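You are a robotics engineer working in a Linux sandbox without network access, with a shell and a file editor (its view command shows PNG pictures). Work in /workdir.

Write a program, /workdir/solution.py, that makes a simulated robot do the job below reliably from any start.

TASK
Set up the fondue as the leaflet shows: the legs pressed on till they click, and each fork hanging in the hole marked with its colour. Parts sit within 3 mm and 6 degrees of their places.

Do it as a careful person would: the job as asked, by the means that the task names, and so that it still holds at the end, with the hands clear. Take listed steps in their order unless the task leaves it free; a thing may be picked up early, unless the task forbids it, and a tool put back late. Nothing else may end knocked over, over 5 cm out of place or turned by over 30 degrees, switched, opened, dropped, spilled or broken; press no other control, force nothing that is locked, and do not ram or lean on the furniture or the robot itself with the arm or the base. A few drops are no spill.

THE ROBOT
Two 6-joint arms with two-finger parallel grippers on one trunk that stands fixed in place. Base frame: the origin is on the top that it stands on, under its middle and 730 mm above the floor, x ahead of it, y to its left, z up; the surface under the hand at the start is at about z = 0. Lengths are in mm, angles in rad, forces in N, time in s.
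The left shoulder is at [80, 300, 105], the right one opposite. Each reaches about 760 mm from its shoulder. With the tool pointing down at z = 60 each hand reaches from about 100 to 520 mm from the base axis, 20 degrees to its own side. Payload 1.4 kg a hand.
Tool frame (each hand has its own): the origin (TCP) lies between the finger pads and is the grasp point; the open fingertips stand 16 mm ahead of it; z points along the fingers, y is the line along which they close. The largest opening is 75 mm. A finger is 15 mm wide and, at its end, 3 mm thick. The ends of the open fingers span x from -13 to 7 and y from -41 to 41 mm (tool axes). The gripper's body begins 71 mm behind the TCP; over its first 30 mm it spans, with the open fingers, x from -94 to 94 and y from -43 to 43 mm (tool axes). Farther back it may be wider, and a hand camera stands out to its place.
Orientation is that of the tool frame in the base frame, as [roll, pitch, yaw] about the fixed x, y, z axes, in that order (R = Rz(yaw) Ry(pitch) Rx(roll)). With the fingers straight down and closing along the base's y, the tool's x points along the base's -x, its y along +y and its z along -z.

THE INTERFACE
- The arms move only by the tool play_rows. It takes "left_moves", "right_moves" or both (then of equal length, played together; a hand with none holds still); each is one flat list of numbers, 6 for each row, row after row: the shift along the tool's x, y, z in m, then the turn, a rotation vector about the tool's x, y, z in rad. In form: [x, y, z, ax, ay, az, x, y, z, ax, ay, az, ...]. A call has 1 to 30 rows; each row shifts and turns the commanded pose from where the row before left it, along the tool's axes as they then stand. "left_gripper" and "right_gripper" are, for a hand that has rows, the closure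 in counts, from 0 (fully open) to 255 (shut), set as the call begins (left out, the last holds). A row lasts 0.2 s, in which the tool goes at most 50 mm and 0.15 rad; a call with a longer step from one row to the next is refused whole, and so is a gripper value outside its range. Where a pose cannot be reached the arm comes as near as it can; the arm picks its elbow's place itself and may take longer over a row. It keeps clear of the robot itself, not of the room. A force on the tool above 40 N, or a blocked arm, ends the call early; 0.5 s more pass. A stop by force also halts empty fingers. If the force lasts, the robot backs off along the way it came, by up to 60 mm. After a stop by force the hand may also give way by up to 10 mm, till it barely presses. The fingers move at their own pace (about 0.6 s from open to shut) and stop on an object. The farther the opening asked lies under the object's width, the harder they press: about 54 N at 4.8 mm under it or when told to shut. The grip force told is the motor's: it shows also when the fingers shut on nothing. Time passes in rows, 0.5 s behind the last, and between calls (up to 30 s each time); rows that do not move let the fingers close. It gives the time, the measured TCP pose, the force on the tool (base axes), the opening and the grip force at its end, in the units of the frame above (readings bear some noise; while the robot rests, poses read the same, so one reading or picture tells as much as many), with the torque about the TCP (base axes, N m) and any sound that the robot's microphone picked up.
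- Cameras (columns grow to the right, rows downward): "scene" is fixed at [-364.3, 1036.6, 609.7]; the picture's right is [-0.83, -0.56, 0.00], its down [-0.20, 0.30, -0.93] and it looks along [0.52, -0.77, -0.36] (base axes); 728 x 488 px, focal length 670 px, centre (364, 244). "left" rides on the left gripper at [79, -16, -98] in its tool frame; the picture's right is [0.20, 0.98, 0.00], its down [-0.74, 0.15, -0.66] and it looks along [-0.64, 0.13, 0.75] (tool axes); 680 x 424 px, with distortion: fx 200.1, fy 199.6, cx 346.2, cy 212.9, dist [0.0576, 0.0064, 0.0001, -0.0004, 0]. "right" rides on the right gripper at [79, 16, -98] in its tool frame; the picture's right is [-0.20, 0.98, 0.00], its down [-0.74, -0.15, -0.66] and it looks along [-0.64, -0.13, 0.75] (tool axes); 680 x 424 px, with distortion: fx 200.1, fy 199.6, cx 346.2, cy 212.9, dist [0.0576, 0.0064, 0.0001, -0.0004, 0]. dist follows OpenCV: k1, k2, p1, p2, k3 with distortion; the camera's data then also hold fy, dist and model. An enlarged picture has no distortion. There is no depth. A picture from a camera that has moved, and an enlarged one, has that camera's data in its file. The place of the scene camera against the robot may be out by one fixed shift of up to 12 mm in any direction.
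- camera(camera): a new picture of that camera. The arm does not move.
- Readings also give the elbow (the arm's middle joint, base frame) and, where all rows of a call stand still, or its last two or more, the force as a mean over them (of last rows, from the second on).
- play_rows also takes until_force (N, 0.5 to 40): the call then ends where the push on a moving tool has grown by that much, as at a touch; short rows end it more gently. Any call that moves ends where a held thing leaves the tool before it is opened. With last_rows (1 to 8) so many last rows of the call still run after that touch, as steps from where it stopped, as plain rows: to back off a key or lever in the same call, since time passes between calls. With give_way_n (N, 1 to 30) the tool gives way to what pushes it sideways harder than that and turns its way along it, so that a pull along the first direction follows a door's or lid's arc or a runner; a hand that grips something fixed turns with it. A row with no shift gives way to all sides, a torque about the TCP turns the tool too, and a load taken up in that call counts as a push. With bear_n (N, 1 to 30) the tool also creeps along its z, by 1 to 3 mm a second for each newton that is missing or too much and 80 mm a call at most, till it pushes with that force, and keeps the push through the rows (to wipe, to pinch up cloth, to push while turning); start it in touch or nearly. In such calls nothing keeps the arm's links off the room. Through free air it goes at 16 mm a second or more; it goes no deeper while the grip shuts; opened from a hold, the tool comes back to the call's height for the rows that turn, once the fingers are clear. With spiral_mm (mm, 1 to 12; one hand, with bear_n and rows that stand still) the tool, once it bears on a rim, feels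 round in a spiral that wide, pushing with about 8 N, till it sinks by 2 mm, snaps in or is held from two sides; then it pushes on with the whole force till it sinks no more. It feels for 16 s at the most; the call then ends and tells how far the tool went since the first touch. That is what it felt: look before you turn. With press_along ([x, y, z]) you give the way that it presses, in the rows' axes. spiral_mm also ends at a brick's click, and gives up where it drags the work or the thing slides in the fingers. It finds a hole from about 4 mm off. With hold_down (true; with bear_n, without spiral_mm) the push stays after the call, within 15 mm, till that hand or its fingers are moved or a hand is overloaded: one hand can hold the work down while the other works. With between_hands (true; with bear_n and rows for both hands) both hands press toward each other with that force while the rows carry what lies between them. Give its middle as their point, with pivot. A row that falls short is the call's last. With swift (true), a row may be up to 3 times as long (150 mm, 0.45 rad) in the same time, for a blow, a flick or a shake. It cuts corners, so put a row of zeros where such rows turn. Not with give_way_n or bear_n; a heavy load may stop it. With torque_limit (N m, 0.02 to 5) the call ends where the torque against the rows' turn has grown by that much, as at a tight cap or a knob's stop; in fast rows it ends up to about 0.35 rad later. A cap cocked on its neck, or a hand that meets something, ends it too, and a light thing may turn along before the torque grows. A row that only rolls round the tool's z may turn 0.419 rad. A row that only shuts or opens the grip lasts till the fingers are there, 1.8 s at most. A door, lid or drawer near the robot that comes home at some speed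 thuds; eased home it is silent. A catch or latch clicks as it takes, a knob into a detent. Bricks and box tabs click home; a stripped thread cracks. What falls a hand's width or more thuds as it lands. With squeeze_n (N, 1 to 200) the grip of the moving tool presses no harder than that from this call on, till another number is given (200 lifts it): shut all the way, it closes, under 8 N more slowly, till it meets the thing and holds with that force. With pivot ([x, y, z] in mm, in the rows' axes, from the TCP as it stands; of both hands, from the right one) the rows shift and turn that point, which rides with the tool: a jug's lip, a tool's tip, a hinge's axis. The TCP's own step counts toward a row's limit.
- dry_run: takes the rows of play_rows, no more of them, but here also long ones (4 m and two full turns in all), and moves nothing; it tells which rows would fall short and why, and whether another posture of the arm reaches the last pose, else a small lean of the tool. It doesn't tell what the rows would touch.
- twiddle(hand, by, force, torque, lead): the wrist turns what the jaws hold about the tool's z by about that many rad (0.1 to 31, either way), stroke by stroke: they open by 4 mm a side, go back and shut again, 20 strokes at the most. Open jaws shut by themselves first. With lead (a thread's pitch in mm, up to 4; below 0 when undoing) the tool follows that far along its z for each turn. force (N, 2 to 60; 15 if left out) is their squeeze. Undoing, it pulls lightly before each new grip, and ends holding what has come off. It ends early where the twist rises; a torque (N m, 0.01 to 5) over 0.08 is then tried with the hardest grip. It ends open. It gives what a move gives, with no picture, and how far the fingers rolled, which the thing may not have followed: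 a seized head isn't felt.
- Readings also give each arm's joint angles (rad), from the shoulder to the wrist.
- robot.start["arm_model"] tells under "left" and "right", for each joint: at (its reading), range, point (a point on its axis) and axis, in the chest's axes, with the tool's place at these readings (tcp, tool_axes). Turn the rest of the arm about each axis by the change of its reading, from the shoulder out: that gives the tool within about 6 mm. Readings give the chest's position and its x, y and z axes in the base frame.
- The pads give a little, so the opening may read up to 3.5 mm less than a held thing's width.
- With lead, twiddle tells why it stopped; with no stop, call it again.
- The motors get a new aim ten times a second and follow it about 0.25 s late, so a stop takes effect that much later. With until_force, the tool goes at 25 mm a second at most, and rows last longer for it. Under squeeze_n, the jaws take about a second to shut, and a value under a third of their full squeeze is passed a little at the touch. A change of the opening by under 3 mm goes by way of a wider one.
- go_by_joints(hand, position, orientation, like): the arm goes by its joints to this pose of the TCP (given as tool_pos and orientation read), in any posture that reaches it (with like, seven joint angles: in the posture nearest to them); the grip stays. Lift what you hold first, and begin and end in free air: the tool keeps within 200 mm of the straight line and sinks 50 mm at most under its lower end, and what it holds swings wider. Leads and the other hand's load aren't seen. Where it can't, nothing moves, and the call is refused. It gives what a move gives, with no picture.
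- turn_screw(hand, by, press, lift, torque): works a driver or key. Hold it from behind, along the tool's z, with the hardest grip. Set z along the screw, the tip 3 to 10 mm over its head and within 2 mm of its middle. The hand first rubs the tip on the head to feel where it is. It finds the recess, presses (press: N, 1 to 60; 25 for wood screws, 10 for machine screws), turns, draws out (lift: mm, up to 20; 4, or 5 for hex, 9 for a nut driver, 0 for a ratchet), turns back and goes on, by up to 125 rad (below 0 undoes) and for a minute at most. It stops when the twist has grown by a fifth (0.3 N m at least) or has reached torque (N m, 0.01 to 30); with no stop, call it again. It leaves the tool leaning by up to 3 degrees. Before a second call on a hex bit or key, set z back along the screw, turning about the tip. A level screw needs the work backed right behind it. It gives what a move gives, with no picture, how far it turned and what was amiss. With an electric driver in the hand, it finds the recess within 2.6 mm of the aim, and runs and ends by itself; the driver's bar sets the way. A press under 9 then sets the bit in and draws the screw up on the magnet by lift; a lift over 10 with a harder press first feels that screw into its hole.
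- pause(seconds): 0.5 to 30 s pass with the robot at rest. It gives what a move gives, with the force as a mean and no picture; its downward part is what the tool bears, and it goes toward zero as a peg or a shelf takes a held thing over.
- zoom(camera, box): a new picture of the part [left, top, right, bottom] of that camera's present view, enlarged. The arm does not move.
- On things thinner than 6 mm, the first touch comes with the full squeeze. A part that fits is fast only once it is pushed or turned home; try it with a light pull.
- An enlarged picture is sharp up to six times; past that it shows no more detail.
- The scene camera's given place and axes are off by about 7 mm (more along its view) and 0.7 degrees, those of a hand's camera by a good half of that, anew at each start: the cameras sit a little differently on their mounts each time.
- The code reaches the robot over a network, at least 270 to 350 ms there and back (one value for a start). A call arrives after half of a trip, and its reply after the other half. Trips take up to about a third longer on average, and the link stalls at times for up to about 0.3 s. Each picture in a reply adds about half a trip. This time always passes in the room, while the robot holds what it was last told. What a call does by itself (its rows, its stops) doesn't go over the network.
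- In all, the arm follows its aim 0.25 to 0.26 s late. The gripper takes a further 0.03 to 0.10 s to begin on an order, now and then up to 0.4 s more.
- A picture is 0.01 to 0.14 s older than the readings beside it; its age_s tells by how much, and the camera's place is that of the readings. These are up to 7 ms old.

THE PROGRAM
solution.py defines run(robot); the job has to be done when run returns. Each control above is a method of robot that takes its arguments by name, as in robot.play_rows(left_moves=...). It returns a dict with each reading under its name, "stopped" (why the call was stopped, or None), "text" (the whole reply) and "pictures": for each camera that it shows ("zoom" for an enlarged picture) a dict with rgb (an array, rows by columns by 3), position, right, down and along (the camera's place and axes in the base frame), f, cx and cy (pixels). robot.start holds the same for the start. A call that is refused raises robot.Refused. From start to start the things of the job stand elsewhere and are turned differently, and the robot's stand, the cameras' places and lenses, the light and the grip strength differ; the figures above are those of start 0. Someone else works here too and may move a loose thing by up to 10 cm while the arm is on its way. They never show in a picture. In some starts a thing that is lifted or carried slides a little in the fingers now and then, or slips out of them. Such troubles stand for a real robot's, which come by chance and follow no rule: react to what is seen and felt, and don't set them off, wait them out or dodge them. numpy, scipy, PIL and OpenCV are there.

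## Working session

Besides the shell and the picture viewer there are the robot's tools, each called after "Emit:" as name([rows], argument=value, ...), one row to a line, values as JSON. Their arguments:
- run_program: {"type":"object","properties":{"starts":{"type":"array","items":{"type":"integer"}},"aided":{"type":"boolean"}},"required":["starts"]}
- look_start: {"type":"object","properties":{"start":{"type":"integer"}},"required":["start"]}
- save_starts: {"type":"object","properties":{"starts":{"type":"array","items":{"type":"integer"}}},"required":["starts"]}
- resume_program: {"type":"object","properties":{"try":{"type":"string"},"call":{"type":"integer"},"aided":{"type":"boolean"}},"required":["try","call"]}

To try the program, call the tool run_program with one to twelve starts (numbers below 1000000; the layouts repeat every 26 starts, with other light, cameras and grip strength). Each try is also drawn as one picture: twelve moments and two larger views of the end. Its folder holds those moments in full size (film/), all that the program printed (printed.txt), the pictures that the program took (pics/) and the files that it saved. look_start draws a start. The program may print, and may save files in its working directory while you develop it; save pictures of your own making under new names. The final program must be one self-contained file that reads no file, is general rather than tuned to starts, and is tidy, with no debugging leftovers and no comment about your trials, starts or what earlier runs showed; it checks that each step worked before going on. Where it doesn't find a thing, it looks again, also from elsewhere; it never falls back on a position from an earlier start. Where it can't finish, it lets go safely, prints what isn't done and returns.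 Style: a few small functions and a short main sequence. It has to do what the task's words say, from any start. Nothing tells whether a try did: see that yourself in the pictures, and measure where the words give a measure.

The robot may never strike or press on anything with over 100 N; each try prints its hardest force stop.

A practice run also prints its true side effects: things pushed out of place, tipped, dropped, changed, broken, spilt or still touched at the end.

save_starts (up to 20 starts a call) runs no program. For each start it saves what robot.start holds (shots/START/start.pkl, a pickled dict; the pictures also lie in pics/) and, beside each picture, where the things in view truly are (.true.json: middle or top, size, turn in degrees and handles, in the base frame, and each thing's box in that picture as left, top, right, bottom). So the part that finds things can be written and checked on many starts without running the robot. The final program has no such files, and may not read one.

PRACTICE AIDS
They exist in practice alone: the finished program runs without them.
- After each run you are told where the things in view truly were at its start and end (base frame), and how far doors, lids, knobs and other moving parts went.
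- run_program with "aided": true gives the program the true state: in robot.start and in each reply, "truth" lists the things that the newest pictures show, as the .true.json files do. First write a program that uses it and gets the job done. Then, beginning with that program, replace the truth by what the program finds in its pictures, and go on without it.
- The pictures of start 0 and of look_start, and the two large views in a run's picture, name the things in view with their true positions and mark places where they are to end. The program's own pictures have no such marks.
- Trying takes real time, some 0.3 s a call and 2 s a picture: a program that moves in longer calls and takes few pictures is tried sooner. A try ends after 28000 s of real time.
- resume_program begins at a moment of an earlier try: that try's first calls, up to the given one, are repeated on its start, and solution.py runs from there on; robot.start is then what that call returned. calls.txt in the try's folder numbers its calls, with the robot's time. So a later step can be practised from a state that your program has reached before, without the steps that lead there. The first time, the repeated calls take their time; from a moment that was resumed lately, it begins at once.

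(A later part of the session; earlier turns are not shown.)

Emit:
run_program(starts=[105,108,112,114,120,109,113,115,116,117,119,121], aided=true)

```text
start 105: the program ran to its end; ended at 230 s after 118 calls; force stops 0; side effects: none; picture: runs/029_start105/film.png
truly, at the start (base frame, mm): fondue board middle [295.0, 105.0, 14.0], turned -91.0 degrees; burner cup middle [26.0, -124.0, 10.0], turned -97.0 degrees; tea light middle [348.0, -249.0, 8.0], turned 155.0 degrees; pot ring middle [348.0, 336.0, 18.0], turned -95.0 degrees; fondue pot middle [509.0, -251.0, 35.0], turned -40.0 degrees; fondue fork middle [206.0, -67.0, 89.0], turned -98.0 degrees; fondue fork middle [119.0, -55.0, 89.0], turned -98.0 degrees; fondue fork middle [250.0, -72.0, 89.0], turned -98.0 degrees; fondue fork middle [163.0, -61.0, 89.0], turned -98.0 degrees; fondue leg middle [155.0, 484.0, 53.0], turned -85.0 degrees; fondue leg middle [247.0, 491.0, 53.0], turned -85.0 degrees; fondue leg middle [293.0, 495.0, 53.0], turned -85.0 degrees; ring rest middle [348.0, 336.0, 7.0], turned -95.0 degrees; sample sign middle [390.0, -495.0, 20.0], turned -90.0 degrees; leaflet middle [607.0, 133.0, 133.0], turned -95.0 degrees; peg board middle [224.0, 489.0, 10.0], turned 5.0 degrees
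truly, at the end (base frame, mm): fondue board middle [295.0, 105.0, 14.0], turned -91.0 degrees; burner cup middle [27.0, -123.0, 10.0], turned -95.0 degrees; tea light middle [348.0, -249.0, 8.0], turned 155.0 degrees; pot ring middle [348.0, 336.0, 18.0], turned -95.0 degrees; fondue pot middle [509.0, -251.0, 35.0], turned -40.0 degrees; fondue fork middle [206.0, -67.0, 89.0], turned -98.0 degrees; fondue fork middle [119.0, -55.0, 89.0], turned -98.0 degrees; fondue fork middle [163.0, -61.0, 89.0], turned -98.0 degrees; fondue leg middle [201.0, 487.0, 53.0], turned -85.0 degrees; fondue leg middle [247.0, 491.0, 53.0], turned -85.0 degrees; fondue leg middle [293.0, 495.0, 53.0], turned -85.0 degrees; light bulb middle [245.0, 605.0, 43.0], turned -90.0 degrees; peg board middle [224.0, 489.0, 10.0], turned 5.0 degrees; lamp slat middle [404.0, 590.0, 71.0], turned 0.0 degrees; sample sign middle [390.0, -495.0, 20.0], turned -90.0 degrees; lamp slat middle [404.0, 628.0, 71.0], turned 0.0 degrees
cup: stopped in row 12 (left hand): the held thing left the tool; the commanded pose is now the measured one
cup: the grip missed it
cup: no grip suits it
cup: no grip suits it
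cup: no grip suits it
cup: no grip suits it
cup: no grip suits it
cup: no grip suits it
cup: no grip suits it
cup: no grip suits it
cup: no grip suits it
cup: no grip suits it
Not done: cup, tea light, leg, leg, leg, leg, ring, pot, blue fork, green fork, yellow fork, red fork
real 267s cpu 31s

start 108: the program ran to its end; ended at 1390 s after 712 calls; force stops 0; side effects: none; picture: runs/029_start108/film.png
truly, at the start (base frame, mm): fondue board middle [270.0, 110.0, 14.0], turned -90.0 degrees; burner cup middle [133.0, -150.0, 10.0], turned -104.0 degrees; tea light middle [297.0, -188.0, 8.0], turned 138.0 degrees; pot ring middle [262.0, 334.0, 18.0], turned -83.0 degrees; fondue pot middle [430.0, -227.0, 35.0], turned 99.0 degrees; fondue fork middle [312.0, -40.0, 89.0], turned -90.0 degrees; fondue fork middle [224.0, -40.0, 89.0], turned -90.0 degrees; fondue fork middle [356.0, -40.0, 89.0], turned -90.0 degrees; fondue fork middle [268.0, -40.0, 89.0], turned -90.0 degrees; fondue leg middle [225.0, 522.0, 53.0], turned -98.0 degrees; fondue leg middle [271.0, 516.0, 53.0], turned -98.0 degrees; fondue leg middle [316.0, 510.0, 53.0], turned -98.0 degrees; fondue leg middle [362.0, 504.0, 53.0], turned -98.0 degrees; ring rest middle [262.0, 334.0, 7.0], turned -83.0 degrees; leaflet middle [588.0, 181.0, 133.0], turned -103.0 degrees; sample sign middle [390.0, -495.0, 20.0], turned -90.0 degrees
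truly, at the end (base frame, mm): fondue board middle [270.0, 110.0, 14.0], turned -90.0 degrees; pot ring middle [271.0, 111.0, 90.0], turned -90.0 degrees; fondue pot middle [299.0, 83.0, 114.0], turned -45.0 degrees; fondue fork middle [270.0, 29.0, 96.0], turned -90.0 degrees; fondue fork middle [352.0, 110.0, 96.0], turned -88.0 degrees; fondue fork middle [272.0, 191.0, 96.0], turned -89.0 degrees; fondue fork middle [190.0, 111.0, 96.0], turned -90.0 degrees; fondue leg middle [222.0, 159.0, 57.0], turned -129.0 degrees; fondue leg middle [222.0, 62.0, 57.0], turned -145.0 degrees; fondue leg middle [318.0, 62.0, 57.0], turned -150.0 degrees; light bulb middle [245.0, 605.0, 43.0], turned -90.0 degrees; peg board middle [293.0, 513.0, 10.0], turned -8.0 degrees; lamp slat middle [404.0, 590.0, 71.0], turned 0.0 degrees; long trivet bar middle [170.0, -485.0, 9.0], turned 0.0 degrees; sample sign middle [390.0, -495.0, 20.0], turned -90.0 degrees; bulb block middle [245.0, 605.0, 11.0], turned -90.0 degrees
The fondue is set up.
real 1534s cpu 123s

start 112: the program ran to its end; ended at 1441 s after 786 calls; force stops 0; side effects: none; picture: runs/029_start112/film.png
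truly, at the start (base frame, mm): fondue board middle [270.0, 110.0, 14.0], turned -90.0 degrees; burner cup middle [230.0, -128.0, 10.0], turned -72.0 degrees; tea light middle [110.0, -110.0, 8.0], turned -22.0 degrees; pot ring middle [315.0, 331.0, 18.0], turned -86.0 degrees; fondue pot middle [379.0, -247.0, 35.0], turned 0.0 degrees; fondue fork middle [300.0, -44.0, 89.0], turned -93.0 degrees; fondue fork middle [212.0, -38.0, 89.0], turned -93.0 degrees; fondue fork middle [344.0, -46.0, 89.0], turned -93.0 degrees; fondue fork middle [256.0, -41.0, 89.0], turned -93.0 degrees; fondue leg middle [237.0, 515.0, 53.0], turned -88.0 degrees; fondue leg middle [283.0, 517.0, 53.0], turned -88.0 degrees; fondue leg middle [329.0, 519.0, 53.0], turned -88.0 degrees; fondue leg middle [375.0, 521.0, 53.0], turned -88.0 degrees; ring rest middle [315.0, 331.0, 7.0], turned -86.0 degrees; sample sign middle [390.0, -495.0, 20.0], turned -90.0 degrees; peg board middle [306.0, 518.0, 10.0], turned 2.0 degrees
truly, at the end (base frame, mm): fondue board middle [270.0, 110.0, 14.0], turned -90.0 degrees; pot ring middle [270.0, 111.0, 90.0], turned -90.0 degrees; fondue pot middle [299.0, 84.0, 114.0], turned -45.0 degrees; fondue fork middle [269.0, 30.0, 96.0], turned -89.0 degrees; fondue fork middle [351.0, 111.0, 96.0], turned -89.0 degrees; fondue fork middle [270.0, 193.0, 96.0], turned -90.0 degrees; fondue leg middle [222.0, 158.0, 57.0], turned -135.0 degrees; fondue leg middle [221.0, 62.0, 57.0], turned -127.0 degrees; fondue leg middle [318.0, 62.0, 57.0], turned -150.0 degrees; light bulb middle [245.0, 605.0, 43.0], turned -90.0 degrees; peg board middle [305.0, 518.0, 10.0], turned 2.0 degrees; lamp slat middle [404.0, 590.0, 71.0], turned 0.0 degrees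; long trivet bar middle [170.0, -485.0, 9.0], turned 0.0 degrees; sample sign middle [390.0, -495.0, 20.0], turned -90.0 degrees; medium trivet bar middle [170.0, -530.0, 9.0], turned 0.0 degrees; medium trivet bar middle [170.0, -440.0, 9.0], turned 0.0 degrees
tea light: it does not go into its seat
tea light: it does not go into its seat
leg: it does not go into its seat
pot: it is not where it was
red fork: it does not go into its seat
The fondue is set up.
real 1667s cpu 134s

start 114: the program ran to its end; ended at 1238 s after 655 calls; force stops 0; side effects: none; picture: runs/029_start114/film.png
truly, at the start (base frame, mm): fondue board middle [270.0, 110.0, 14.0], turned -90.0 degrees; burner cup middle [134.0, -38.0, 10.0], turned -68.0 degrees; tea light middle [285.0, -328.0, 8.0], turned -152.0 degrees; pot ring middle [243.0, 339.0, 18.0], turned -86.0 degrees; fondue pot middle [338.0, -163.0, 35.0], turned 169.0 degrees; fondue fork middle [312.0, -40.0, 89.0], turned -90.0 degrees; fondue fork middle [224.0, -40.0, 89.0], turned -90.0 degrees; fondue fork middle [356.0, -40.0, 89.0], turned -90.0 degrees; fondue fork middle [268.0, -40.0, 89.0], turned -90.0 degrees; fondue leg middle [136.0, 510.0, 53.0], turned -91.0 degrees; fondue leg middle [182.0, 509.0, 53.0], turned -91.0 degrees; fondue leg middle [228.0, 508.0, 53.0], turned -91.0 degrees; fondue leg middle [274.0, 506.0, 53.0], turned -91.0 degrees; leaflet middle [566.0, 198.0, 133.0], turned -109.0 degrees; ring rest middle [243.0, 339.0, 7.0], turned -86.0 degrees; sample sign middle [390.0, -495.0, 20.0], turned -90.0 degrees
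truly, at the end (base frame, mm): fondue board middle [270.0, 110.0, 14.0], turned -90.0 degrees; pot ring middle [270.0, 111.0, 90.0], turned -90.0 degrees; fondue pot middle [300.0, 86.0, 114.0], turned -44.0 degrees; fondue fork middle [270.0, 30.0, 96.0], turned -90.0 degrees; fondue fork middle [351.0, 111.0, 96.0], turned -91.0 degrees; fondue fork middle [269.0, 192.0, 96.0], turned -91.0 degrees; fondue fork middle [189.0, 111.0, 96.0], turned -90.0 degrees; fondue leg middle [222.0, 62.0, 57.0], turned -145.0 degrees; fondue leg middle [318.0, 62.0, 57.0], turned -143.0 degrees; light bulb middle [245.0, 605.0, 43.0], turned -90.0 degrees; sample sign middle [390.0, -495.0, 20.0], turned -90.0 degrees; lamp slat middle [404.0, 590.0, 71.0], turned 0.0 degrees; long trivet bar middle [170.0, -485.0, 9.0], turned 0.0 degrees; medium trivet bar middle [170.0, -440.0, 9.0], turned 0.0 degrees; peg board middle [205.0, 508.0, 10.0], turned -1.0 degrees; medium trivet bar middle [170.0, -530.0, 9.0], turned 0.0 degrees
The fondue is set up.
real 1398s cpu 108s

start 120: the program ran to its end; ended at 1553 s after 847 calls; force stops 0; side effects: none; picture: runs/029_start120/film.png
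truly, at the start (base frame, mm): fondue board middle [288.0, 112.0, 14.0], turned -89.0 degrees; burner cup middle [113.0, -95.0, 10.0], turned 69.0 degrees; tea light middle [180.0, -269.0, 8.0], turned -11.0 degrees; pot ring middle [283.0, 332.0, 18.0], turned -94.0 degrees; fondue pot middle [403.0, -225.0, 35.0], turned 94.0 degrees; fondue fork middle [304.0, -39.0, 89.0], turned -90.0 degrees; fondue fork middle [216.0, -39.0, 89.0], turned -90.0 degrees; fondue fork middle [348.0, -39.0, 89.0], turned -90.0 degrees; fondue fork middle [260.0, -39.0, 89.0], turned -90.0 degrees; fondue leg middle [259.0, 476.0, 53.0], turned -79.0 degrees; fondue leg middle [304.0, 485.0, 53.0], turned -79.0 degrees; fondue leg middle [349.0, 493.0, 53.0], turned -79.0 degrees; fondue leg middle [395.0, 502.0, 53.0], turned -79.0 degrees; light bulb middle [245.0, 605.0, 43.0], turned -90.0 degrees; bulb block middle [245.0, 605.0, 11.0], turned -90.0 degrees; locking plate middle [235.0, 725.0, 9.0], turned -90.0 degrees
truly, at the end (base frame, mm): fondue board middle [287.0, 112.0, 14.0], turned -89.0 degrees; pot ring middle [287.0, 111.0, 90.0], turned -89.0 degrees; fondue pot middle [316.0, 82.0, 114.0], turned -45.0 degrees; fondue fork middle [288.0, 30.0, 96.0], turned -87.0 degrees; fondue fork middle [369.0, 112.0, 96.0], turned -89.0 degrees; fondue fork middle [286.0, 191.0, 96.0], turned -89.0 degrees; fondue fork middle [206.0, 109.0, 96.0], turned -88.0 degrees; fondue leg middle [335.0, 161.0, 57.0], turned -129.0 degrees; fondue leg middle [239.0, 159.0, 57.0], turned -138.0 degrees; fondue leg middle [240.0, 63.0, 57.0], turned -126.0 degrees; fondue leg middle [336.0, 64.0, 57.0], turned -145.0 degrees; light bulb middle [245.0, 605.0, 43.0], turned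 -90.0 degrees; peg board middle [326.0, 489.0, 10.0], turned 11.0 degrees; lamp slat middle [404.0, 590.0, 71.0], turned 0.0 degrees; sample sign middle [390.0, -495.0, 20.0], turned -90.0 degrees; long trivet bar middle [170.0, -485.0, 9.0], turned 0.0 degrees
leg: it does not go into its seat
leg: it does not go into its seat
leg: it does not go into its seat
leg: it does not go into its seat
pot: stopped in row 16 (right hand): the held thing left the tool; the commanded pose is now the measured one
pot: the arm cannot get there
The fondue is set up.
real 1724s cpu 138s

start 109: the program ran to its end; ended at 1440 s after 770 calls; force stops 0; side effects: none; picture: runs/029_start109/film.png
truly, at the start (base frame, mm): fondue board middle [233.0, 12.0, 14.0], turned -101.0 degrees; burner cup middle [15.0, -103.0, 10.0], turned -99.0 degrees; tea light middle [123.0, -216.0, 8.0], turned 71.0 degrees; pot ring middle [291.0, 245.0, 18.0], turned -92.0 degrees; fondue pot middle [331.0, -348.0, 35.0], turned -111.0 degrees; fondue fork middle [332.0, -159.0, 89.0], turned -87.0 degrees; fondue fork middle [244.0, -163.0, 89.0], turned -87.0 degrees; fondue fork middle [376.0, -157.0, 89.0], turned -87.0 degrees; fondue fork middle [288.0, -161.0, 89.0], turned -87.0 degrees; fondue leg middle [245.0, 396.0, 53.0], turned -95.0 degrees; fondue leg middle [291.0, 392.0, 53.0], turned -95.0 degrees; fondue leg middle [337.0, 388.0, 53.0], turned -95.0 degrees; ring rest middle [291.0, 245.0, 7.0], turned -92.0 degrees; fork holder middle [310.0, -160.0, 43.0], turned 3.0 degrees; peg board middle [268.0, 394.0, 10.0], turned -5.0 degrees; lamp slat middle [404.0, 490.0, 71.0], turned 0.0 degrees
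truly, at the end (base frame, mm): fondue board middle [233.0, 12.0, 14.0], turned -101.0 degrees; pot ring middle [233.0, 13.0, 90.0], turned -101.0 degrees; fondue pot middle [257.0, -18.0, 114.0], turned -54.0 degrees; fondue fork middle [217.0, -66.0, 96.0], turned -100.0 degrees; fondue fork middle [312.0, -4.0, 96.0], turned -101.0 degrees; fondue fork middle [248.0, 92.0, 96.0], turned -84.0 degrees; fondue fork middle [153.0, 29.0, 96.0], turned -53.0 degrees; fondue leg middle [177.0, -26.0, 57.0], turned -163.0 degrees; fondue leg middle [271.0, -44.0, 57.0], turned -168.0 degrees; light bulb middle [245.0, 505.0, 43.0], turned -90.0 degrees; lamp slat middle [404.0, 490.0, 71.0], turned 0.0 degrees; lamp slat middle [404.0, 528.0, 71.0], turned 0.0 degrees; lamp slat middle [404.0, 566.0, 71.0], turned 0.0 degrees; bulb block middle [245.0, 505.0, 11.0], turned -90.0 degrees; lamp slat middle [404.0, 604.0, 71.0], turned 0.0 degrees; peg board middle [267.0, 394.0, 10.0], turned -5.0 degrees
cup: it does not go into its seat
cup: it does not go into its seat
leg: it does not go into its seat
pot: it is not where it was
blue fork: it does not go into its seat
The fondue is set up.
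real 1593s cpu 130s

start 113: the program ran to its end; ended at 513 s after 316 calls; force stops 0; side effects: none; picture: runs/029_start113/film.png
truly, at the start (base frame, mm): fondue board middle [259.0, 60.0, 14.0], turned -87.0 degrees; burner cup middle [-12.0, -89.0, 10.0], turned -17.0 degrees; tea light middle [456.0, -109.0, 8.0], turned -20.0 degrees; pot ring middle [240.0, 280.0, 18.0], turned -90.0 degrees; fondue pot middle [373.0, -293.0, 35.0], turned 100.0 degrees; fondue fork middle [297.0, -101.0, 89.0], turned -92.0 degrees; fondue fork middle [209.0, -98.0, 89.0], turned -92.0 degrees; fondue fork middle [341.0, -103.0, 89.0], turned -92.0 degrees; fondue fork middle [253.0, -100.0, 89.0], turned -92.0 degrees; fondue leg middle [145.0, 457.0, 53.0], turned -92.0 degrees; fondue leg middle [191.0, 455.0, 53.0], turned -92.0 degrees; fondue leg middle [237.0, 453.0, 53.0], turned -92.0 degrees; fondue leg middle [283.0, 452.0, 53.0], turned -92.0 degrees; ring rest middle [240.0, 280.0, 7.0], turned -90.0 degrees; fork holder middle [275.0, -100.0, 43.0], turned -2.0 degrees; lamp slat middle [404.0, 540.0, 71.0], turned 0.0 degrees
truly, at the end (base frame, mm): fondue board middle [259.0, 61.0, 14.0], turned -87.0 degrees; burner cup middle [16.0, -117.0, 10.0], turned -36.0 degrees; tea light middle [456.0, -109.0, 8.0], turned -20.0 degrees; pot ring middle [240.0, 280.0, 18.0], turned -90.0 degrees; fondue pot middle [373.0, -293.0, 35.0], turned 100.0 degrees; fondue fork middle [297.0, -101.0, 89.0], turned -92.0 degrees; fondue fork middle [209.0, -98.0, 89.0], turned -92.0 degrees; fondue fork middle [341.0, -103.0, 89.0], turned -92.0 degrees; fondue fork middle [253.0, -100.0, 89.0], turned -92.0 degrees; fondue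 leg middle [145.0, 457.0, 53.0], turned -92.0 degrees; fondue leg middle [191.0, 455.0, 53.0], turned -92.0 degrees; fondue leg middle [237.0, 453.0, 53.0], turned -92.0 degrees; fondue leg middle [283.0, 452.0, 53.0], turned -92.0 degrees; light bulb middle [245.0, 555.0, 43.0], turned -90.0 degrees; lamp slat middle [404.0, 540.0, 71.0], turned 0.0 degrees; lamp slat middle [404.0, 578.0, 71.0], turned 0.0 degrees
cup: stopped in row 7 (left hand): the held thing left the tool; the commanded pose is now the measured one
cup: the grip missed it
cup: the grip missed it
cup: the grip missed it
cup: the grip missed it
cup: the grip missed it
cup: the grip missed it
cup: the grip missed it
cup: the grip missed it
cup: the grip missed it
cup: the grip missed it
cup: the grip missed it
Not done: cup, tea light, leg, leg, leg, leg, ring, pot, blue fork, green fork, yellow fork, red fork
real 493s cpu 39s

start 115: the program ran to its end; ended at 1320 s after 679 calls; force stops 0; side effects: none; picture: runs/029_start115/film.png
truly, at the start (base frame, mm): fondue board middle [244.0, 114.0, 14.0], turned -92.0 degrees; burner cup middle [101.0, -69.0, 10.0], turned -167.0 degrees; tea light middle [255.0, -304.0, 8.0], turned 104.0 degrees; pot ring middle [295.0, 339.0, 18.0], turned -96.0 degrees; fondue pot middle [369.0, -165.0, 35.0], turned 0.0 degrees; fondue fork middle [297.0, -46.0, 89.0], turned -91.0 degrees; fondue fork middle [209.0, -45.0, 89.0], turned -91.0 degrees; fondue fork middle [341.0, -47.0, 89.0], turned -91.0 degrees; fondue fork middle [253.0, -46.0, 89.0], turned -91.0 degrees; fondue leg middle [248.0, 506.0, 53.0], turned -97.0 degrees; fondue leg middle [293.0, 501.0, 53.0], turned -97.0 degrees; fondue leg middle [339.0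, 495.0, 53.0], turned -97.0 degrees; fondue leg middle [385.0, 490.0, 53.0], turned -97.0 degrees; light bulb middle [245.0, 605.0, 43.0], turned -90.0 degrees; bulb block middle [245.0, 605.0, 11.0], turned -90.0 degrees; locking plate middle [235.0, 725.0, 9.0], turned -90.0 degrees
truly, at the end (base frame, mm): fondue board middle [243.0, 115.0, 14.0], turned -92.0 degrees; pot ring middle [244.0, 115.0, 90.0], turned -92.0 degrees; fondue pot middle [272.0, 87.0, 114.0], turned -47.0 degrees; fondue fork middle [240.0, 34.0, 96.0], turned -97.0 degrees; fondue fork middle [325.0, 113.0, 96.0], turned -92.0 degrees; fondue fork middle [246.0, 197.0, 96.0], turned -88.0 degrees; fondue fork middle [162.0, 119.0, 96.0], turned -114.0 degrees; fondue leg middle [293.0, 161.0, 57.0], turned -132.0 degrees; fondue leg middle [197.0, 164.0, 57.0], turned -139.0 degrees; fondue leg middle [194.0, 68.0, 57.0], turned -153.0 degrees; fondue leg middle [290.0, 65.0, 57.0], turned -160.0 degrees; light bulb middle [245.0, 605.0, 43.0], turned -90.0 degrees; peg board middle [316.0, 498.0, 10.0], turned -7.0 degrees; lamp slat middle [404.0, 590.0, 71.0], turned 0.0 degrees; sample sign middle [390.0, -495.0, 20.0], turned -90.0 degrees; long trivet bar middle [170.0, -485.0, 9.0], turned 0.0 degrees
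leg: it does not go into its seat
The fondue is set up.
real 1512s cpu 114s

start 116: the program ran to its end; ended at 1482 s after 784 calls; force stops 0; side effects: none; picture: runs/029_start116/film.png
truly, at the start (base frame, mm): fondue board middle [257.0, 114.0, 14.0], turned -89.0 degrees; burner cup middle [318.0, -305.0, 10.0], turned -37.0 degrees; tea light middle [8.0, -130.0, 8.0], turned 89.0 degrees; pot ring middle [244.0, 329.0, 18.0], turned -91.0 degrees; fondue pot middle [327.0, -170.0, 35.0], turned 4.0 degrees; fondue fork middle [306.0, -48.0, 89.0], turned -88.0 degrees; fondue fork middle [218.0, -51.0, 89.0], turned -88.0 degrees; fondue fork middle [350.0, -47.0, 89.0], turned -88.0 degrees; fondue fork middle [262.0, -49.0, 89.0], turned -88.0 degrees; fondue leg middle [140.0, 499.0, 53.0], turned -93.0 degrees; fondue leg middle [186.0, 497.0, 53.0], turned -93.0 degrees; fondue leg middle [232.0, 494.0, 53.0], turned -93.0 degrees; fondue leg middle [278.0, 492.0, 53.0], turned -93.0 degrees; ring rest middle [244.0, 329.0, 7.0], turned -91.0 degrees; sample sign middle [390.0, -495.0, 20.0], turned -90.0 degrees; leaflet middle [623.0, 172.0, 133.0], turned -90.0 degrees
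truly, at the end (base frame, mm): fondue board middle [256.0, 113.0, 14.0], turned -90.0 degrees; pot ring middle [257.0, 113.0, 90.0], turned -90.0 degrees; fondue pot middle [285.0, 86.0, 114.0], turned -45.0 degrees; fondue fork middle [258.0, 32.0, 96.0], turned -88.0 degrees; fondue fork middle [338.0, 114.0, 96.0], turned -89.0 degrees; fondue fork middle [257.0, 194.0, 96.0], turned -92.0 degrees; fondue fork middle [176.0, 112.0, 96.0], turned -90.0 degrees; fondue leg middle [208.0, 64.0, 57.0], turned -152.0 degrees; fondue leg middle [304.0, 65.0, 57.0], turned -151.0 degrees; light bulb middle [245.0, 605.0, 43.0], turned -90.0 degrees; lamp slat middle [404.0, 590.0, 71.0], turned 0.0 degrees; peg board middle [209.0, 495.0, 10.0], turned -3.0 degrees; sample sign middle [390.0, -495.0, 20.0], turned -90.0 degrees; long trivet bar middle [170.0, -485.0, 9.0], turned 0.0 degrees; medium trivet bar middle [170.0, -440.0, 9.0], turned 0.0 degrees; lamp slat middle [404.0, 628.0, 71.0], turned 0.0 degrees
cup: it does not go into its seat
leg: it does not go into its seat
ring: stopped in row 9 (left hand): the held thing left the tool; the commanded pose is now the measured one
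The fondue is set up.
real 1659s cpu 129s

start 117: the program ran to its end; ended at 1353 s after 715 calls; force stops 0; side effects: none; picture: runs/029_start117/film.png
truly, at the start (base frame, mm): fondue board middle [300.0, 8.0, 14.0], turned -95.0 degrees; burner cup middle [30.0, -113.0, 10.0], turned 143.0 degrees; tea light middle [148.0, -249.0, 8.0], turned 73.0 degrees; pot ring middle [337.0, 230.0, 18.0], turned -89.0 degrees; fondue pot middle [353.0, -379.0, 35.0], turned -163.0 degrees; fondue fork middle [319.0, -153.0, 89.0], turned -93.0 degrees; fondue fork middle [231.0, -149.0, 89.0], turned -93.0 degrees; fondue fork middle [363.0, -155.0, 89.0], turned -93.0 degrees; fondue fork middle [275.0, -151.0, 89.0], turned -93.0 degrees; fondue leg middle [287.0, 378.0, 53.0], turned -73.0 degrees; fondue leg middle [331.0, 391.0, 53.0], turned -73.0 degrees; fondue leg middle [375.0, 405.0, 53.0], turned -73.0 degrees; fondue leg middle [419.0, 418.0, 53.0], turned -73.0 degrees; ring rest middle [337.0, 230.0, 7.0], turned -89.0 degrees; peg board middle [353.0, 398.0, 10.0], turned 17.0 degrees; fork holder middle [297.0, -152.0, 43.0], turned -3.0 degrees
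truly, at the end (base frame, mm): fondue board middle [300.0, 8.0, 14.0], turned -95.0 degrees; pot ring middle [301.0, 8.0, 90.0], turned -95.0 degrees; fondue pot middle [325.0, -22.0, 114.0], turned -50.0 degrees; fondue fork middle [293.0, -73.0, 96.0], turned -93.0 degrees; fondue fork middle [381.0, -1.0, 96.0], turned -95.0 degrees; fondue fork middle [309.0, 89.0, 96.0], turned -95.0 degrees; fondue fork middle [220.0, 15.0, 96.0], turned -95.0 degrees; fondue leg middle [352.0, 52.0, 57.0], turned -126.0 degrees; fondue leg middle [256.0, 60.0, 57.0], turned -134.0 degrees; fondue leg middle [248.0, -36.0, 57.0], turned -140.0 degrees; fondue leg middle [344.0, -44.0, 57.0], turned -133.0 degrees; light bulb middle [245.0, 505.0, 43.0], turned -90.0 degrees; lamp slat middle [404.0, 490.0, 71.0], turned 0.0 degrees; lamp slat middle [404.0, 528.0, 71.0], turned 0.0 degrees; lamp slat middle [404.0, 566.0, 71.0], turned 0.0 degrees; bulb block middle [245.0, 505.0, 11.0], turned -90.0 degrees
ring: it does not go into its seat
The fondue is set up.
real 1560s cpu 118s

start 119: the program ran to its end; ended at 1280 s after 687 calls; force stops 0; side effects: none; picture: runs/029_start119/film.png
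truly, at the start (base frame, mm): fondue board middle [254.0, 43.0, 14.0], turned -88.0 degrees; burner cup middle [-13.0, -235.0, 10.0], turned -177.0 degrees; tea light middle [164.0, -134.0, 8.0], turned -180.0 degrees; pot ring middle [359.0, 291.0, 18.0], turned -85.0 degrees; fondue pot middle [364.0, -279.0, 35.0], turned -138.0 degrees; fondue fork middle [338.0, -107.0, 89.0], turned -90.0 degrees; fondue fork middle [250.0, -107.0, 89.0], turned -90.0 degrees; fondue fork middle [382.0, -107.0, 89.0], turned -90.0 degrees; fondue fork middle [294.0, -107.0, 89.0], turned -90.0 degrees; fondue leg middle [292.0, 472.0, 53.0], turned -98.0 degrees; fondue leg middle [338.0, 465.0, 53.0], turned -98.0 degrees; fondue leg middle [383.0, 458.0, 53.0], turned -98.0 degrees; fondue leg middle [429.0, 452.0, 53.0], turned -98.0 degrees; light bulb middle [245.0, 555.0, 43.0], turned -90.0 degrees; locking plate middle [235.0, 675.0, 9.0], turned -90.0 degrees; bulb block middle [245.0, 555.0, 11.0], turned -90.0 degrees
truly, at the end (base frame, mm): fondue board middle [254.0, 44.0, 14.0], turned -88.0 degrees; pot ring middle [254.0, 44.0, 90.0], turned -88.0 degrees; fondue pot middle [283.0, 17.0, 114.0], turned -43.0 degrees; fondue fork middle [257.0, -37.0, 96.0], turned -89.0 degrees; fondue fork middle [335.0, 47.0, 96.0], turned -89.0 degrees; fondue fork middle [251.0, 125.0, 96.0], turned -89.0 degrees; fondue fork middle [173.0, 42.0, 96.0], turned -90.0 degrees; fondue leg middle [300.0, 94.0, 57.0], turned -148.0 degrees; fondue leg middle [204.0, 90.0, 57.0], turned -150.0 degrees; fondue leg middle [207.0, -6.0, 57.0], turned -155.0 degrees; fondue leg middle [304.0, -2.0, 57.0], turned -170.0 degrees; light bulb middle [245.0, 555.0, 43.0], turned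 -90.0 degrees; lamp slat middle [404.0, 540.0, 71.0], turned 0.0 degrees; lamp slat middle [404.0, 578.0, 71.0], turned 0.0 degrees; bulb block middle [245.0, 555.0, 11.0], turned -90.0 degrees; peg board middle [360.0, 462.0, 10.0], turned -8.0 degrees
ring: stopped in row 16 (left hand): the held thing left the tool; the commanded pose is now the measured one
The fondue is set up.
real 1425s cpu 108s

start 121: the program ran to its end; ended at 1299 s after 685 calls; force stops 0; side effects: none; picture: runs/029_start121/film.png
truly, at the start (base frame, mm): fondue board middle [270.0, 110.0, 14.0], turned -90.0 degrees; burner cup middle [36.0, -109.0, 10.0], turned 32.0 degrees; tea light middle [205.0, -303.0, 8.0], turned -3.0 degrees; pot ring middle [310.0, 331.0, 18.0], turned -89.0 degrees; fondue pot middle [360.0, -266.0, 35.0], turned -81.0 degrees; fondue fork middle [248.0, -69.0, 89.0], turned -101.0 degrees; fondue fork middle [162.0, -53.0, 89.0], turned -101.0 degrees; fondue fork middle [292.0, -78.0, 89.0], turned -101.0 degrees; fondue fork middle [205.0, -61.0, 89.0], turned -101.0 degrees; fondue leg middle [87.0, 500.0, 53.0], turned -101.0 degrees; fondue leg middle [223.0, 474.0, 53.0], turned -101.0 degrees; ring rest middle [310.0, 331.0, 7.0], turned -89.0 degrees; sample sign middle [390.0, -495.0, 20.0], turned -90.0 degrees; medium trivet bar middle [170.0, -440.0, 9.0], turned 0.0 degrees; fork holder middle [227.0, -65.0, 43.0], turned -11.0 degrees; lamp slat middle [404.0, 590.0, 71.0], turned 0.0 degrees
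truly, at the end (base frame, mm): fondue board middle [270.0, 110.0, 14.0], turned -90.0 degrees; pot ring middle [270.0, 111.0, 90.0], turned -90.0 degrees; fondue pot middle [300.0, 84.0, 114.0], turned -44.0 degrees; fondue fork middle [269.0, 29.0, 96.0], turned -91.0 degrees; fondue fork middle [352.0, 110.0, 96.0], turned -89.0 degrees; fondue fork middle [270.0, 192.0, 96.0], turned -90.0 degrees; fondue fork middle [189.0, 111.0, 96.0], turned -90.0 degrees; fondue leg middle [222.0, 62.0, 57.0], turned -150.0 degrees; fondue leg middle [318.0, 62.0, 57.0], turned -173.0 degrees; light bulb middle [245.0, 605.0, 43.0], turned -90.0 degrees; lamp slat middle [404.0, 590.0, 71.0], turned 0.0 degrees; long trivet bar middle [170.0, -485.0, 9.0], turned 0.0 degrees; lamp slat middle [404.0, 628.0, 71.0], turned 0.0 degrees; medium trivet bar middle [170.0, -530.0, 9.0], turned 0.0 degrees; sample sign middle [390.0, -495.0, 20.0], turned -90.0 degrees; medium trivet bar middle [170.0, -440.0, 9.0], turned 0.0 degrees
leg: it does not go into its seat
The fondue is set up.
real 1486s cpu 115s
```

```bash
cd /workdir; wc -l dev/src/*; cat dev/src/6_main.py
```

```text
  168 dev/src/1_geom.py
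  122 dev/src/2_parts.py
  201 dev/src/3_vision.py
  247 dev/src/4_arm.py
  220 dev/src/5_task.py
  306 dev/src/6_main.py
 1264 total
# ---------------------------------------------------------------- handling a part

Grip = namedtuple('Grip', 'holds width opening')
Job = namedtuple('Job', 'thing grips lift carrier seat sink turning drop press nudges',
                 defaults=(0, 0, (0, 0, -1.3, 1.3)))
HOVER = 14                                                   # how far above the mouth of its seat a thing arrives
AROUND = spin('z', np.arange(48) * PI / 24)
SLIDES = [[.1, .1, .15, .003, .003, .04], [.4, .4, 6, .006, .006, .04], [4, 4, 6, .1, .1, .1]]    # in the fingers
TILTS = np.radians(np.arange(-50, 61, 10))[:, None]
FREE = np.zeros(48)                                          # the cost of each heading AROUND the wanted one
ALIGNED = np.tile([0] + [1] * 23, 2)
FIXED = np.ravel([[cost] + [np.inf] * 11 for cost in (0, 8, 12, 8)])    # quarter turns serve as a stop on the way


def pinch(height, depth, width, opening, aside=0):
    """Tool poses, by tilt and heading, that pinch a round thing at this height, so deep along the fingers."""
    return Grip(AROUND @ shift(0, aside, height) @ spin('y', PI - TILTS) @ shift(1, 0, -depth), width, opening)


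def effort(table, arm, tools, rise, opening, but=()):
    """How awkward each tool pose is, together with the one so far above it; infinite if it cannot be had."""
    q = arm.solve(np.array([tools, shift(z=rise) @ tools]))
    spare = np.minimum(q - LOW, HIGH - q).min((0, -1))
    q[:, ~(spare > .02)] = np.nan
    room = clearance(arm, q, hand_balls(opening), table.obstacles(arm, but)).min(0)
    tilt = np.arcsin(-tools[..., 2, 0].clip(-1, 1))
    cost = (8 / room.clip(.1, 16) + .004 / spare.clip(.01, .4) ** 2 + 2 * (tilt - .17) ** 2 + 40 * (tilt - .7).clip(0) ** 2
            + q[0] ** 2 @ [.1, .4, 0, 0, 1.5, .1])
    return np.where(room > 1, cost, np.inf)


def blindness(table, arm, job, tools):
    """How badly the camera would see the mouth of the seat from each tool pose."""
    cameras, mouth = tools @ arm.mount(), (job.carrier.pose() @ job.seat @ shift(z=job.sink))[:3, 3]
    seen = apply(inv(cameras), mouth[None])[..., 0, :]
    rays = np.linspace(mouth, cameras[..., :3, 3], 21)[2:9]
    room = gaps(rays, [b._replace(bore=-1e3) for b in table.blocks([job.thing])]).min((0, -1))
    return 5 * (-seen[..., 1] / seen[..., 2] - .6).clip(0) + 3 * ramp(3 - room, 8)


def placing_effort(table, arm, job, tools, width):
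    hover = job.sink + HOVER
    return (effort(table, arm, tools, hover, width + 14, [job.thing])
            + blindness(table, arm, job, shift(z=hover) @ tools))


def choose_grip(table, job, attempt):
    """The arm, grip and tool pose that best suit both taking the thing and putting it in its place."""
    choices = []
    for arm in table.arms:
        for grip in job.grips:
            take = effort(table, arm, job.thing.pose() @ grip.holds, job.lift, grip.opening)
            put = placing_effort(table, arm, job, job.carrier.pose() @ job.seat @ grip.holds, grip.width)
            put = np.min([np.roll(put, -i, 1) + cost for i, cost in enumerate(job.turning)], 0)
            choices.append((take + put - attempt * RANDOM.random(take.shape) ** 8, arm, grip))
    for _ in range(150):
        cost, arm, grip = min(choices, key=lambda choice: choice[0].min())
        best = np.unravel_index(cost.argmin(), cost.shape)
        DEBUG(' grip', arm.side, best, 'cost %.2f h%.0f' % (cost[best], grip.holds[5, 0, 2, 3]))  #DEV
        if np.isinf(cost[best]):
            break
        table.park(arm)
        if abs(arm.opening - grip.opening) > 2:
            arm.grip(grip.opening)
        tool = job.thing.pose() @ grip.holds[best]
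        if all(arm.reaches(shift(*p) @ tool) for p in [*circle(2.5, -2, 4), (0, 0, job.lift)]):
            return arm, grip, grip.holds[best]
        cost += np.exp(-4 * norm((grip.holds - grip.holds[best])[..., :3], axis=(2, 3)) ** 2)
        cost[best] = np.inf
    raise Trouble('no grip suits it')


def grasp(table, arm, thing, grip, hold):
    """Comes down on the thing, looking at it on the way, and shuts the fingers on it."""
    thing.loosen(flat(3, .03))
    for height in (20, 0, None):
        if table.observe(table.close_up(arm, thing), thing) <= 0:
            thing.lost = True
            raise Trouble('it is not where it was')
        if height is not None:
            arm.glide(shift(z=height + 2) @ thing.pose() @ hold)
            arm.settle(shift(z=height) @ thing.pose() @ hold, 2.5 if height else 1.4)
    DEBUG(' at grasp', as_step(inv(thing.pose() @ hold) @ arm.pose()) * DEG)  #DEV
    arm.grip(0)
    DEBUG(' opening', arm.opening)  #DEV
    if not max(1, grip.width - 4.5) < arm.opening < grip.width + 4:
        arm.grip(grip.opening)
        raise Trouble('the grip missed it')
    arm.held, thing.origin, thing.grip_height = thing, thing.pose(), hold[2, 3]
    thing.hand_to(arm)
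    thing.loosen([.8, .8, .5, .02, .02, .02])
    if len(thing.kind.turns) == 1:                           # the fingers centre a round thing
        table.belief.insist(lambda x: inv(thing.pose(x) @ hold) @ arm.pose(x), [9, .15, 9, .004, 1, .004])


def pick_up(table, job, attempt):
    arm, grip, hold = choose_grip(table, job, attempt)
    above = shift(z=job.lift) @ job.thing.pose() @ hold
    table.approach(arm, arm.solve(above))
    try:
        grasp(table, arm, job.thing, grip, hold)
    finally:
        arm.rise((above - arm.pose())[2, 3], 3)


def tool_for(arm, job, seat, height):
    """The tool pose that holds the thing so high above its seat."""
    return shift(z=height) @ job.carrier.pose() @ seat @ inv(job.thing.pose()) @ arm.pose()


def offset(job, seat):
    return difference(job.thing.pose(), job.carrier.pose() @ seat)


def check_hold(table, arm):
    """Sees how the thing now lies in the fingers."""
    picture = table.close_up(arm, arm.held)
    if not table.sees(picture, [arm.held], arm.held, SLIDES):
        raise Trouble('it cannot be seen in the fingers')
    return picture


def sees_board(table, arm, job):
    """Sees just where the board stands, by its own outline and by those of the parts on it."""
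    parts = [thing for thing in table.things if thing.installed and thing is not job.carrier]
    parts.sort(key=lambda thing: -thing.kind.blocks[0].radius)
    for part in (part for part in parts if part.carrier):
        part.loosen([.25, .25, .2, .003, .003, .005])
    picture = table.close_up(arm, job.carrier)
    table.board.lost = not table.sees(picture, [job.carrier, *parts], table.board, [flat(.3, .003), flat(6, .06)])
    return not table.board.lost


def line_up(table, arm, job, nudge):
    """Carries the thing to just above its seat, till the camera shows it in line."""
    check_hold(table, arm)
    sight = -(inv(job.thing.pose()) @ arm.pose() @ arm.mount())[:2, 3]
    seats = job.seat @ AROUND @ shift(*sight * nudge / norm(sight))
    cost = placing_effort(table, arm, job, tool_for(arm, job, seats, 0), arm.opening)
    seat = seats[np.argmin(np.minimum(cost, 50) + job.turning)]
    table.travel(arm, arm.solve(tool_for(arm, job, seat, job.sink + HOVER)))
    for gap in (HOVER, 4, 4, 4, 4):
        arm.settle(tool_for(arm, job, seat, job.sink + gap), 1 if gap < HOVER else 2.5)
        picture = check_hold(table, arm)
        if not sees_board(table, arm, job):
            raise Trouble('the board is not where it was')
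        table.observe(picture, job.carrier)
        miss = offset(job, seat)
        DEBUG(' hover', miss * DEG)  #DEV
        if gap < HOVER and norm(miss * [1, 1, .2, 30, 30, 10]) < 1:
            break
    if norm(miss[:2]) > 2.5:
        raise Trouble('it does not come in line')
    return seat


def push_in(arm, job, seat):
    """Lowers the thing into its seat in short steps, each of which has to arrive."""
    arm.heard = ''
    for height in np.r_[np.arange(job.sink - 5, job.drop + 4, -12), job.drop]:
        arm.shiver(np.linspace(arm.q, arm.solve(tool_for(arm, job, seat, height - 2)), 10))
        miss = offset(job, seat)
        DEBUG(' down to', height, miss * DEG, 'F', arm.force)  #DEV
        if miss[2] > min(height + 4.5, job.sink - 2.7) or norm(miss[:2]) > (3 if job.press else 6):
            raise Trouble('it does not go into its seat')
        if job.press:
            return press(arm, job, seat)


def press(arm, job, seat):
    """Presses the thing straight down, harder and harder, till it clicks."""
    q, point = arm.solve(tool_for(arm, job, seat, 0)), job.thing.pose()[:3, 3]
    levers = np.array([np.cross(link[:3, 'xyz'.index(axis)], link[:3, 3] - point)[2]
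                       for link, axis in zip(arm.links(), 'zyyyxz')])
    with suppress(Trouble):
        for force in range(8, job.press, 5):
            arm.play([q + levers * force / STIFFNESS], 2.5)
            DEBUG(' press', force, offset(job, seat) * DEG, 'F', arm.force, arm.heard)  #DEV
            if arm.heard_click():
                break
        arm.play([q], 6)
    job.thing.clicked = arm.heard_click()
    if not job.thing.clicked:
        raise Trouble('it does not click')


def let_go(arm):
    arm.held.hand_to(None)
    arm.held, arm.bias = None, arm.idle_bias
    arm.play([arm.q])
    arm.grip(min(arm.opening + 16, 75))
    arm.rise(35)


def inspect(table, arm, job, seat):
    """Sees how the thing sits, now that the hand is off it."""
    job.thing.put(seat, [1.5, 1.5, 2, .03, .03, .06], job.carrier)
    seen = sees_board(table, arm, job) and table.observe(table.close_up(arm, job.thing), job.thing) > 0
    job.thing.lost = not (seen or job.thing.clicked)
    DEBUG(' check', not job.thing.lost, offset(job, seat) * DEG)  #DEV


def is_done(job):
    if job.press or job.thing.lost or isinstance(job.thing.carrier, Arm):
        return job.thing.clicked
    off = inv(job.carrier.pose() @ job.seat) @ job.thing.pose()
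    turn = heading(off) if job.turning is FIXED else 0
    return max(norm(off[:2, 3]), abs(off[2, 3])) < 3 and off[2, 2] > np.cos(.1) and abs(turn) < .065


def back_off(table, job):
    """Lifts a held thing clear of its seat, or notes that it has slipped out."""
    arm = job.thing.carrier
    arm.grip(0)
    if arm.opening < 1:
        job.thing.lost = True
        let_go(arm)
    else:
        floor = max((job.carrier.pose() @ job.seat)[2, 3] + job.sink + HOVER, job.thing.origin[2, 3] + job.lift)
        arm.rise(floor - job.thing.pose()[2, 3])
        job.thing.loosen([.2, .2, .5, .015, .015, .02])


def put_back(table, job):
    """Lowers a held thing into the place that it was taken from."""
    arm, seat = job.thing.carrier, inv(job.carrier.pose()) @ job.thing.origin
    table.travel(arm, arm.solve(tool_for(arm, job, seat, job.lift)))
    arm.settle(tool_for(arm, job, seat, job.lift - 5))
    push_in(arm, job._replace(sink=job.lift - 15, drop=0, press=0), seat)
    let_go(arm)


def attempt_job(table, job, attempt):
    """Takes the job up from wherever the attempt before has left it."""
    thing = job.thing
    if thing.carrier in table.arms:
        back_off(table, job)
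    if thing.carrier in table.arms and attempt % len(job.nudges) == 0:
        put_back(table, job)
    for other in table.things:
        if other.lost and other is not thing:
            table.find_again(other, other.pose())
    if thing.lost:
        guesses = [] if thing.origin is None else [job.carrier.pose() @ job.seat, thing.origin]
        table.find_again(thing, *guesses, thing.pose())
    if is_done(job):
        return thing.hand_to(job.carrier)
    if thing.carrier not in table.arms:
        pick_up(table, job, attempt)
    arm = thing.carrier
    seat = line_up(table, arm, job, job.nudges[attempt % len(job.nudges)])
    push_in(arm, job, seat)
    let_go(arm)
    inspect(table, arm, job, seat)


def succeeds(table, name, step, *arguments):
    try:
        step(table, *arguments)
    except (Trouble, table.robot.Refused) as trouble:
        print(f'{name}: {trouble}')
        DEBUG('TROUBLE', trouble)  #DEV
        return False
    return True


def install(table, job):
    for attempt in range(12):
        DEBUG('==', job.thing.name)  #DEV
        succeeds(table, job.thing.name, attempt_job, job, attempt)
        if is_done(job):
            job.thing.installed = True
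            return True
    for step in (back_off, put_back) * 3:
        if job.thing.carrier in table.arms:
            succeeds(table, job.thing.name, step, job)
    return False


def plan(board, cup, light, legs, ring, pot, forks):
    jobs = [Job(cup, [pinch(14, 10, 48, 66)] + [pinch(16, 12, 4, 20, way) for way in (-22, 22)], 30, board,
                shift(z=11), 5, FREE),
            Job(light, [pinch(12, 12, 38, 54)], 30, cup, shift(z=9), 10, FREE, drop=4)]
    jobs += [Job(leg, [pinch(56, 4, 15, 40)], 45, board, pin @ shift(z=16), 12, FREE, press=30)
             for leg, pin in zip(legs, PINS)]
    jobs += [Job(ring, [pinch(3.5, 8, 48, 70, way) for way in (-72, 72)], 45, board, shift(z=86), 11, FIXED),
             Job(pot, [pinch(60, 6, 3, 36, way) for way in (-57, 57)], 45, ring,
                 shift(z=-7) @ spin('z', -PI / 4), 14, FIXED)]
    grips = [pinch(height, 4, 14, 40) for height in (134, 120)]
    return jobs + [Job(forks[c], grips, 86, ring, HOLES[c] @ shift(z=-64), 71, ALIGNED, nudges=(-1, -2.5, .5, -4))
                   for c in ('blue', 'green', 'yellow', 'red')]


def set_up(table):
    jobs = plan(*find_kit(table))
    while jobs and install(table, jobs[0]):
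        jobs.pop(0)
    if jobs:
        raise Trouble(', '.join(job.thing.name for job in jobs))


def run(robot):
    table = Table(robot)
    if succeeds(table, 'Not done', set_up):
        print('The fondue is set up.')
    succeeds(table, 'Parking the arms', Table.park)
```

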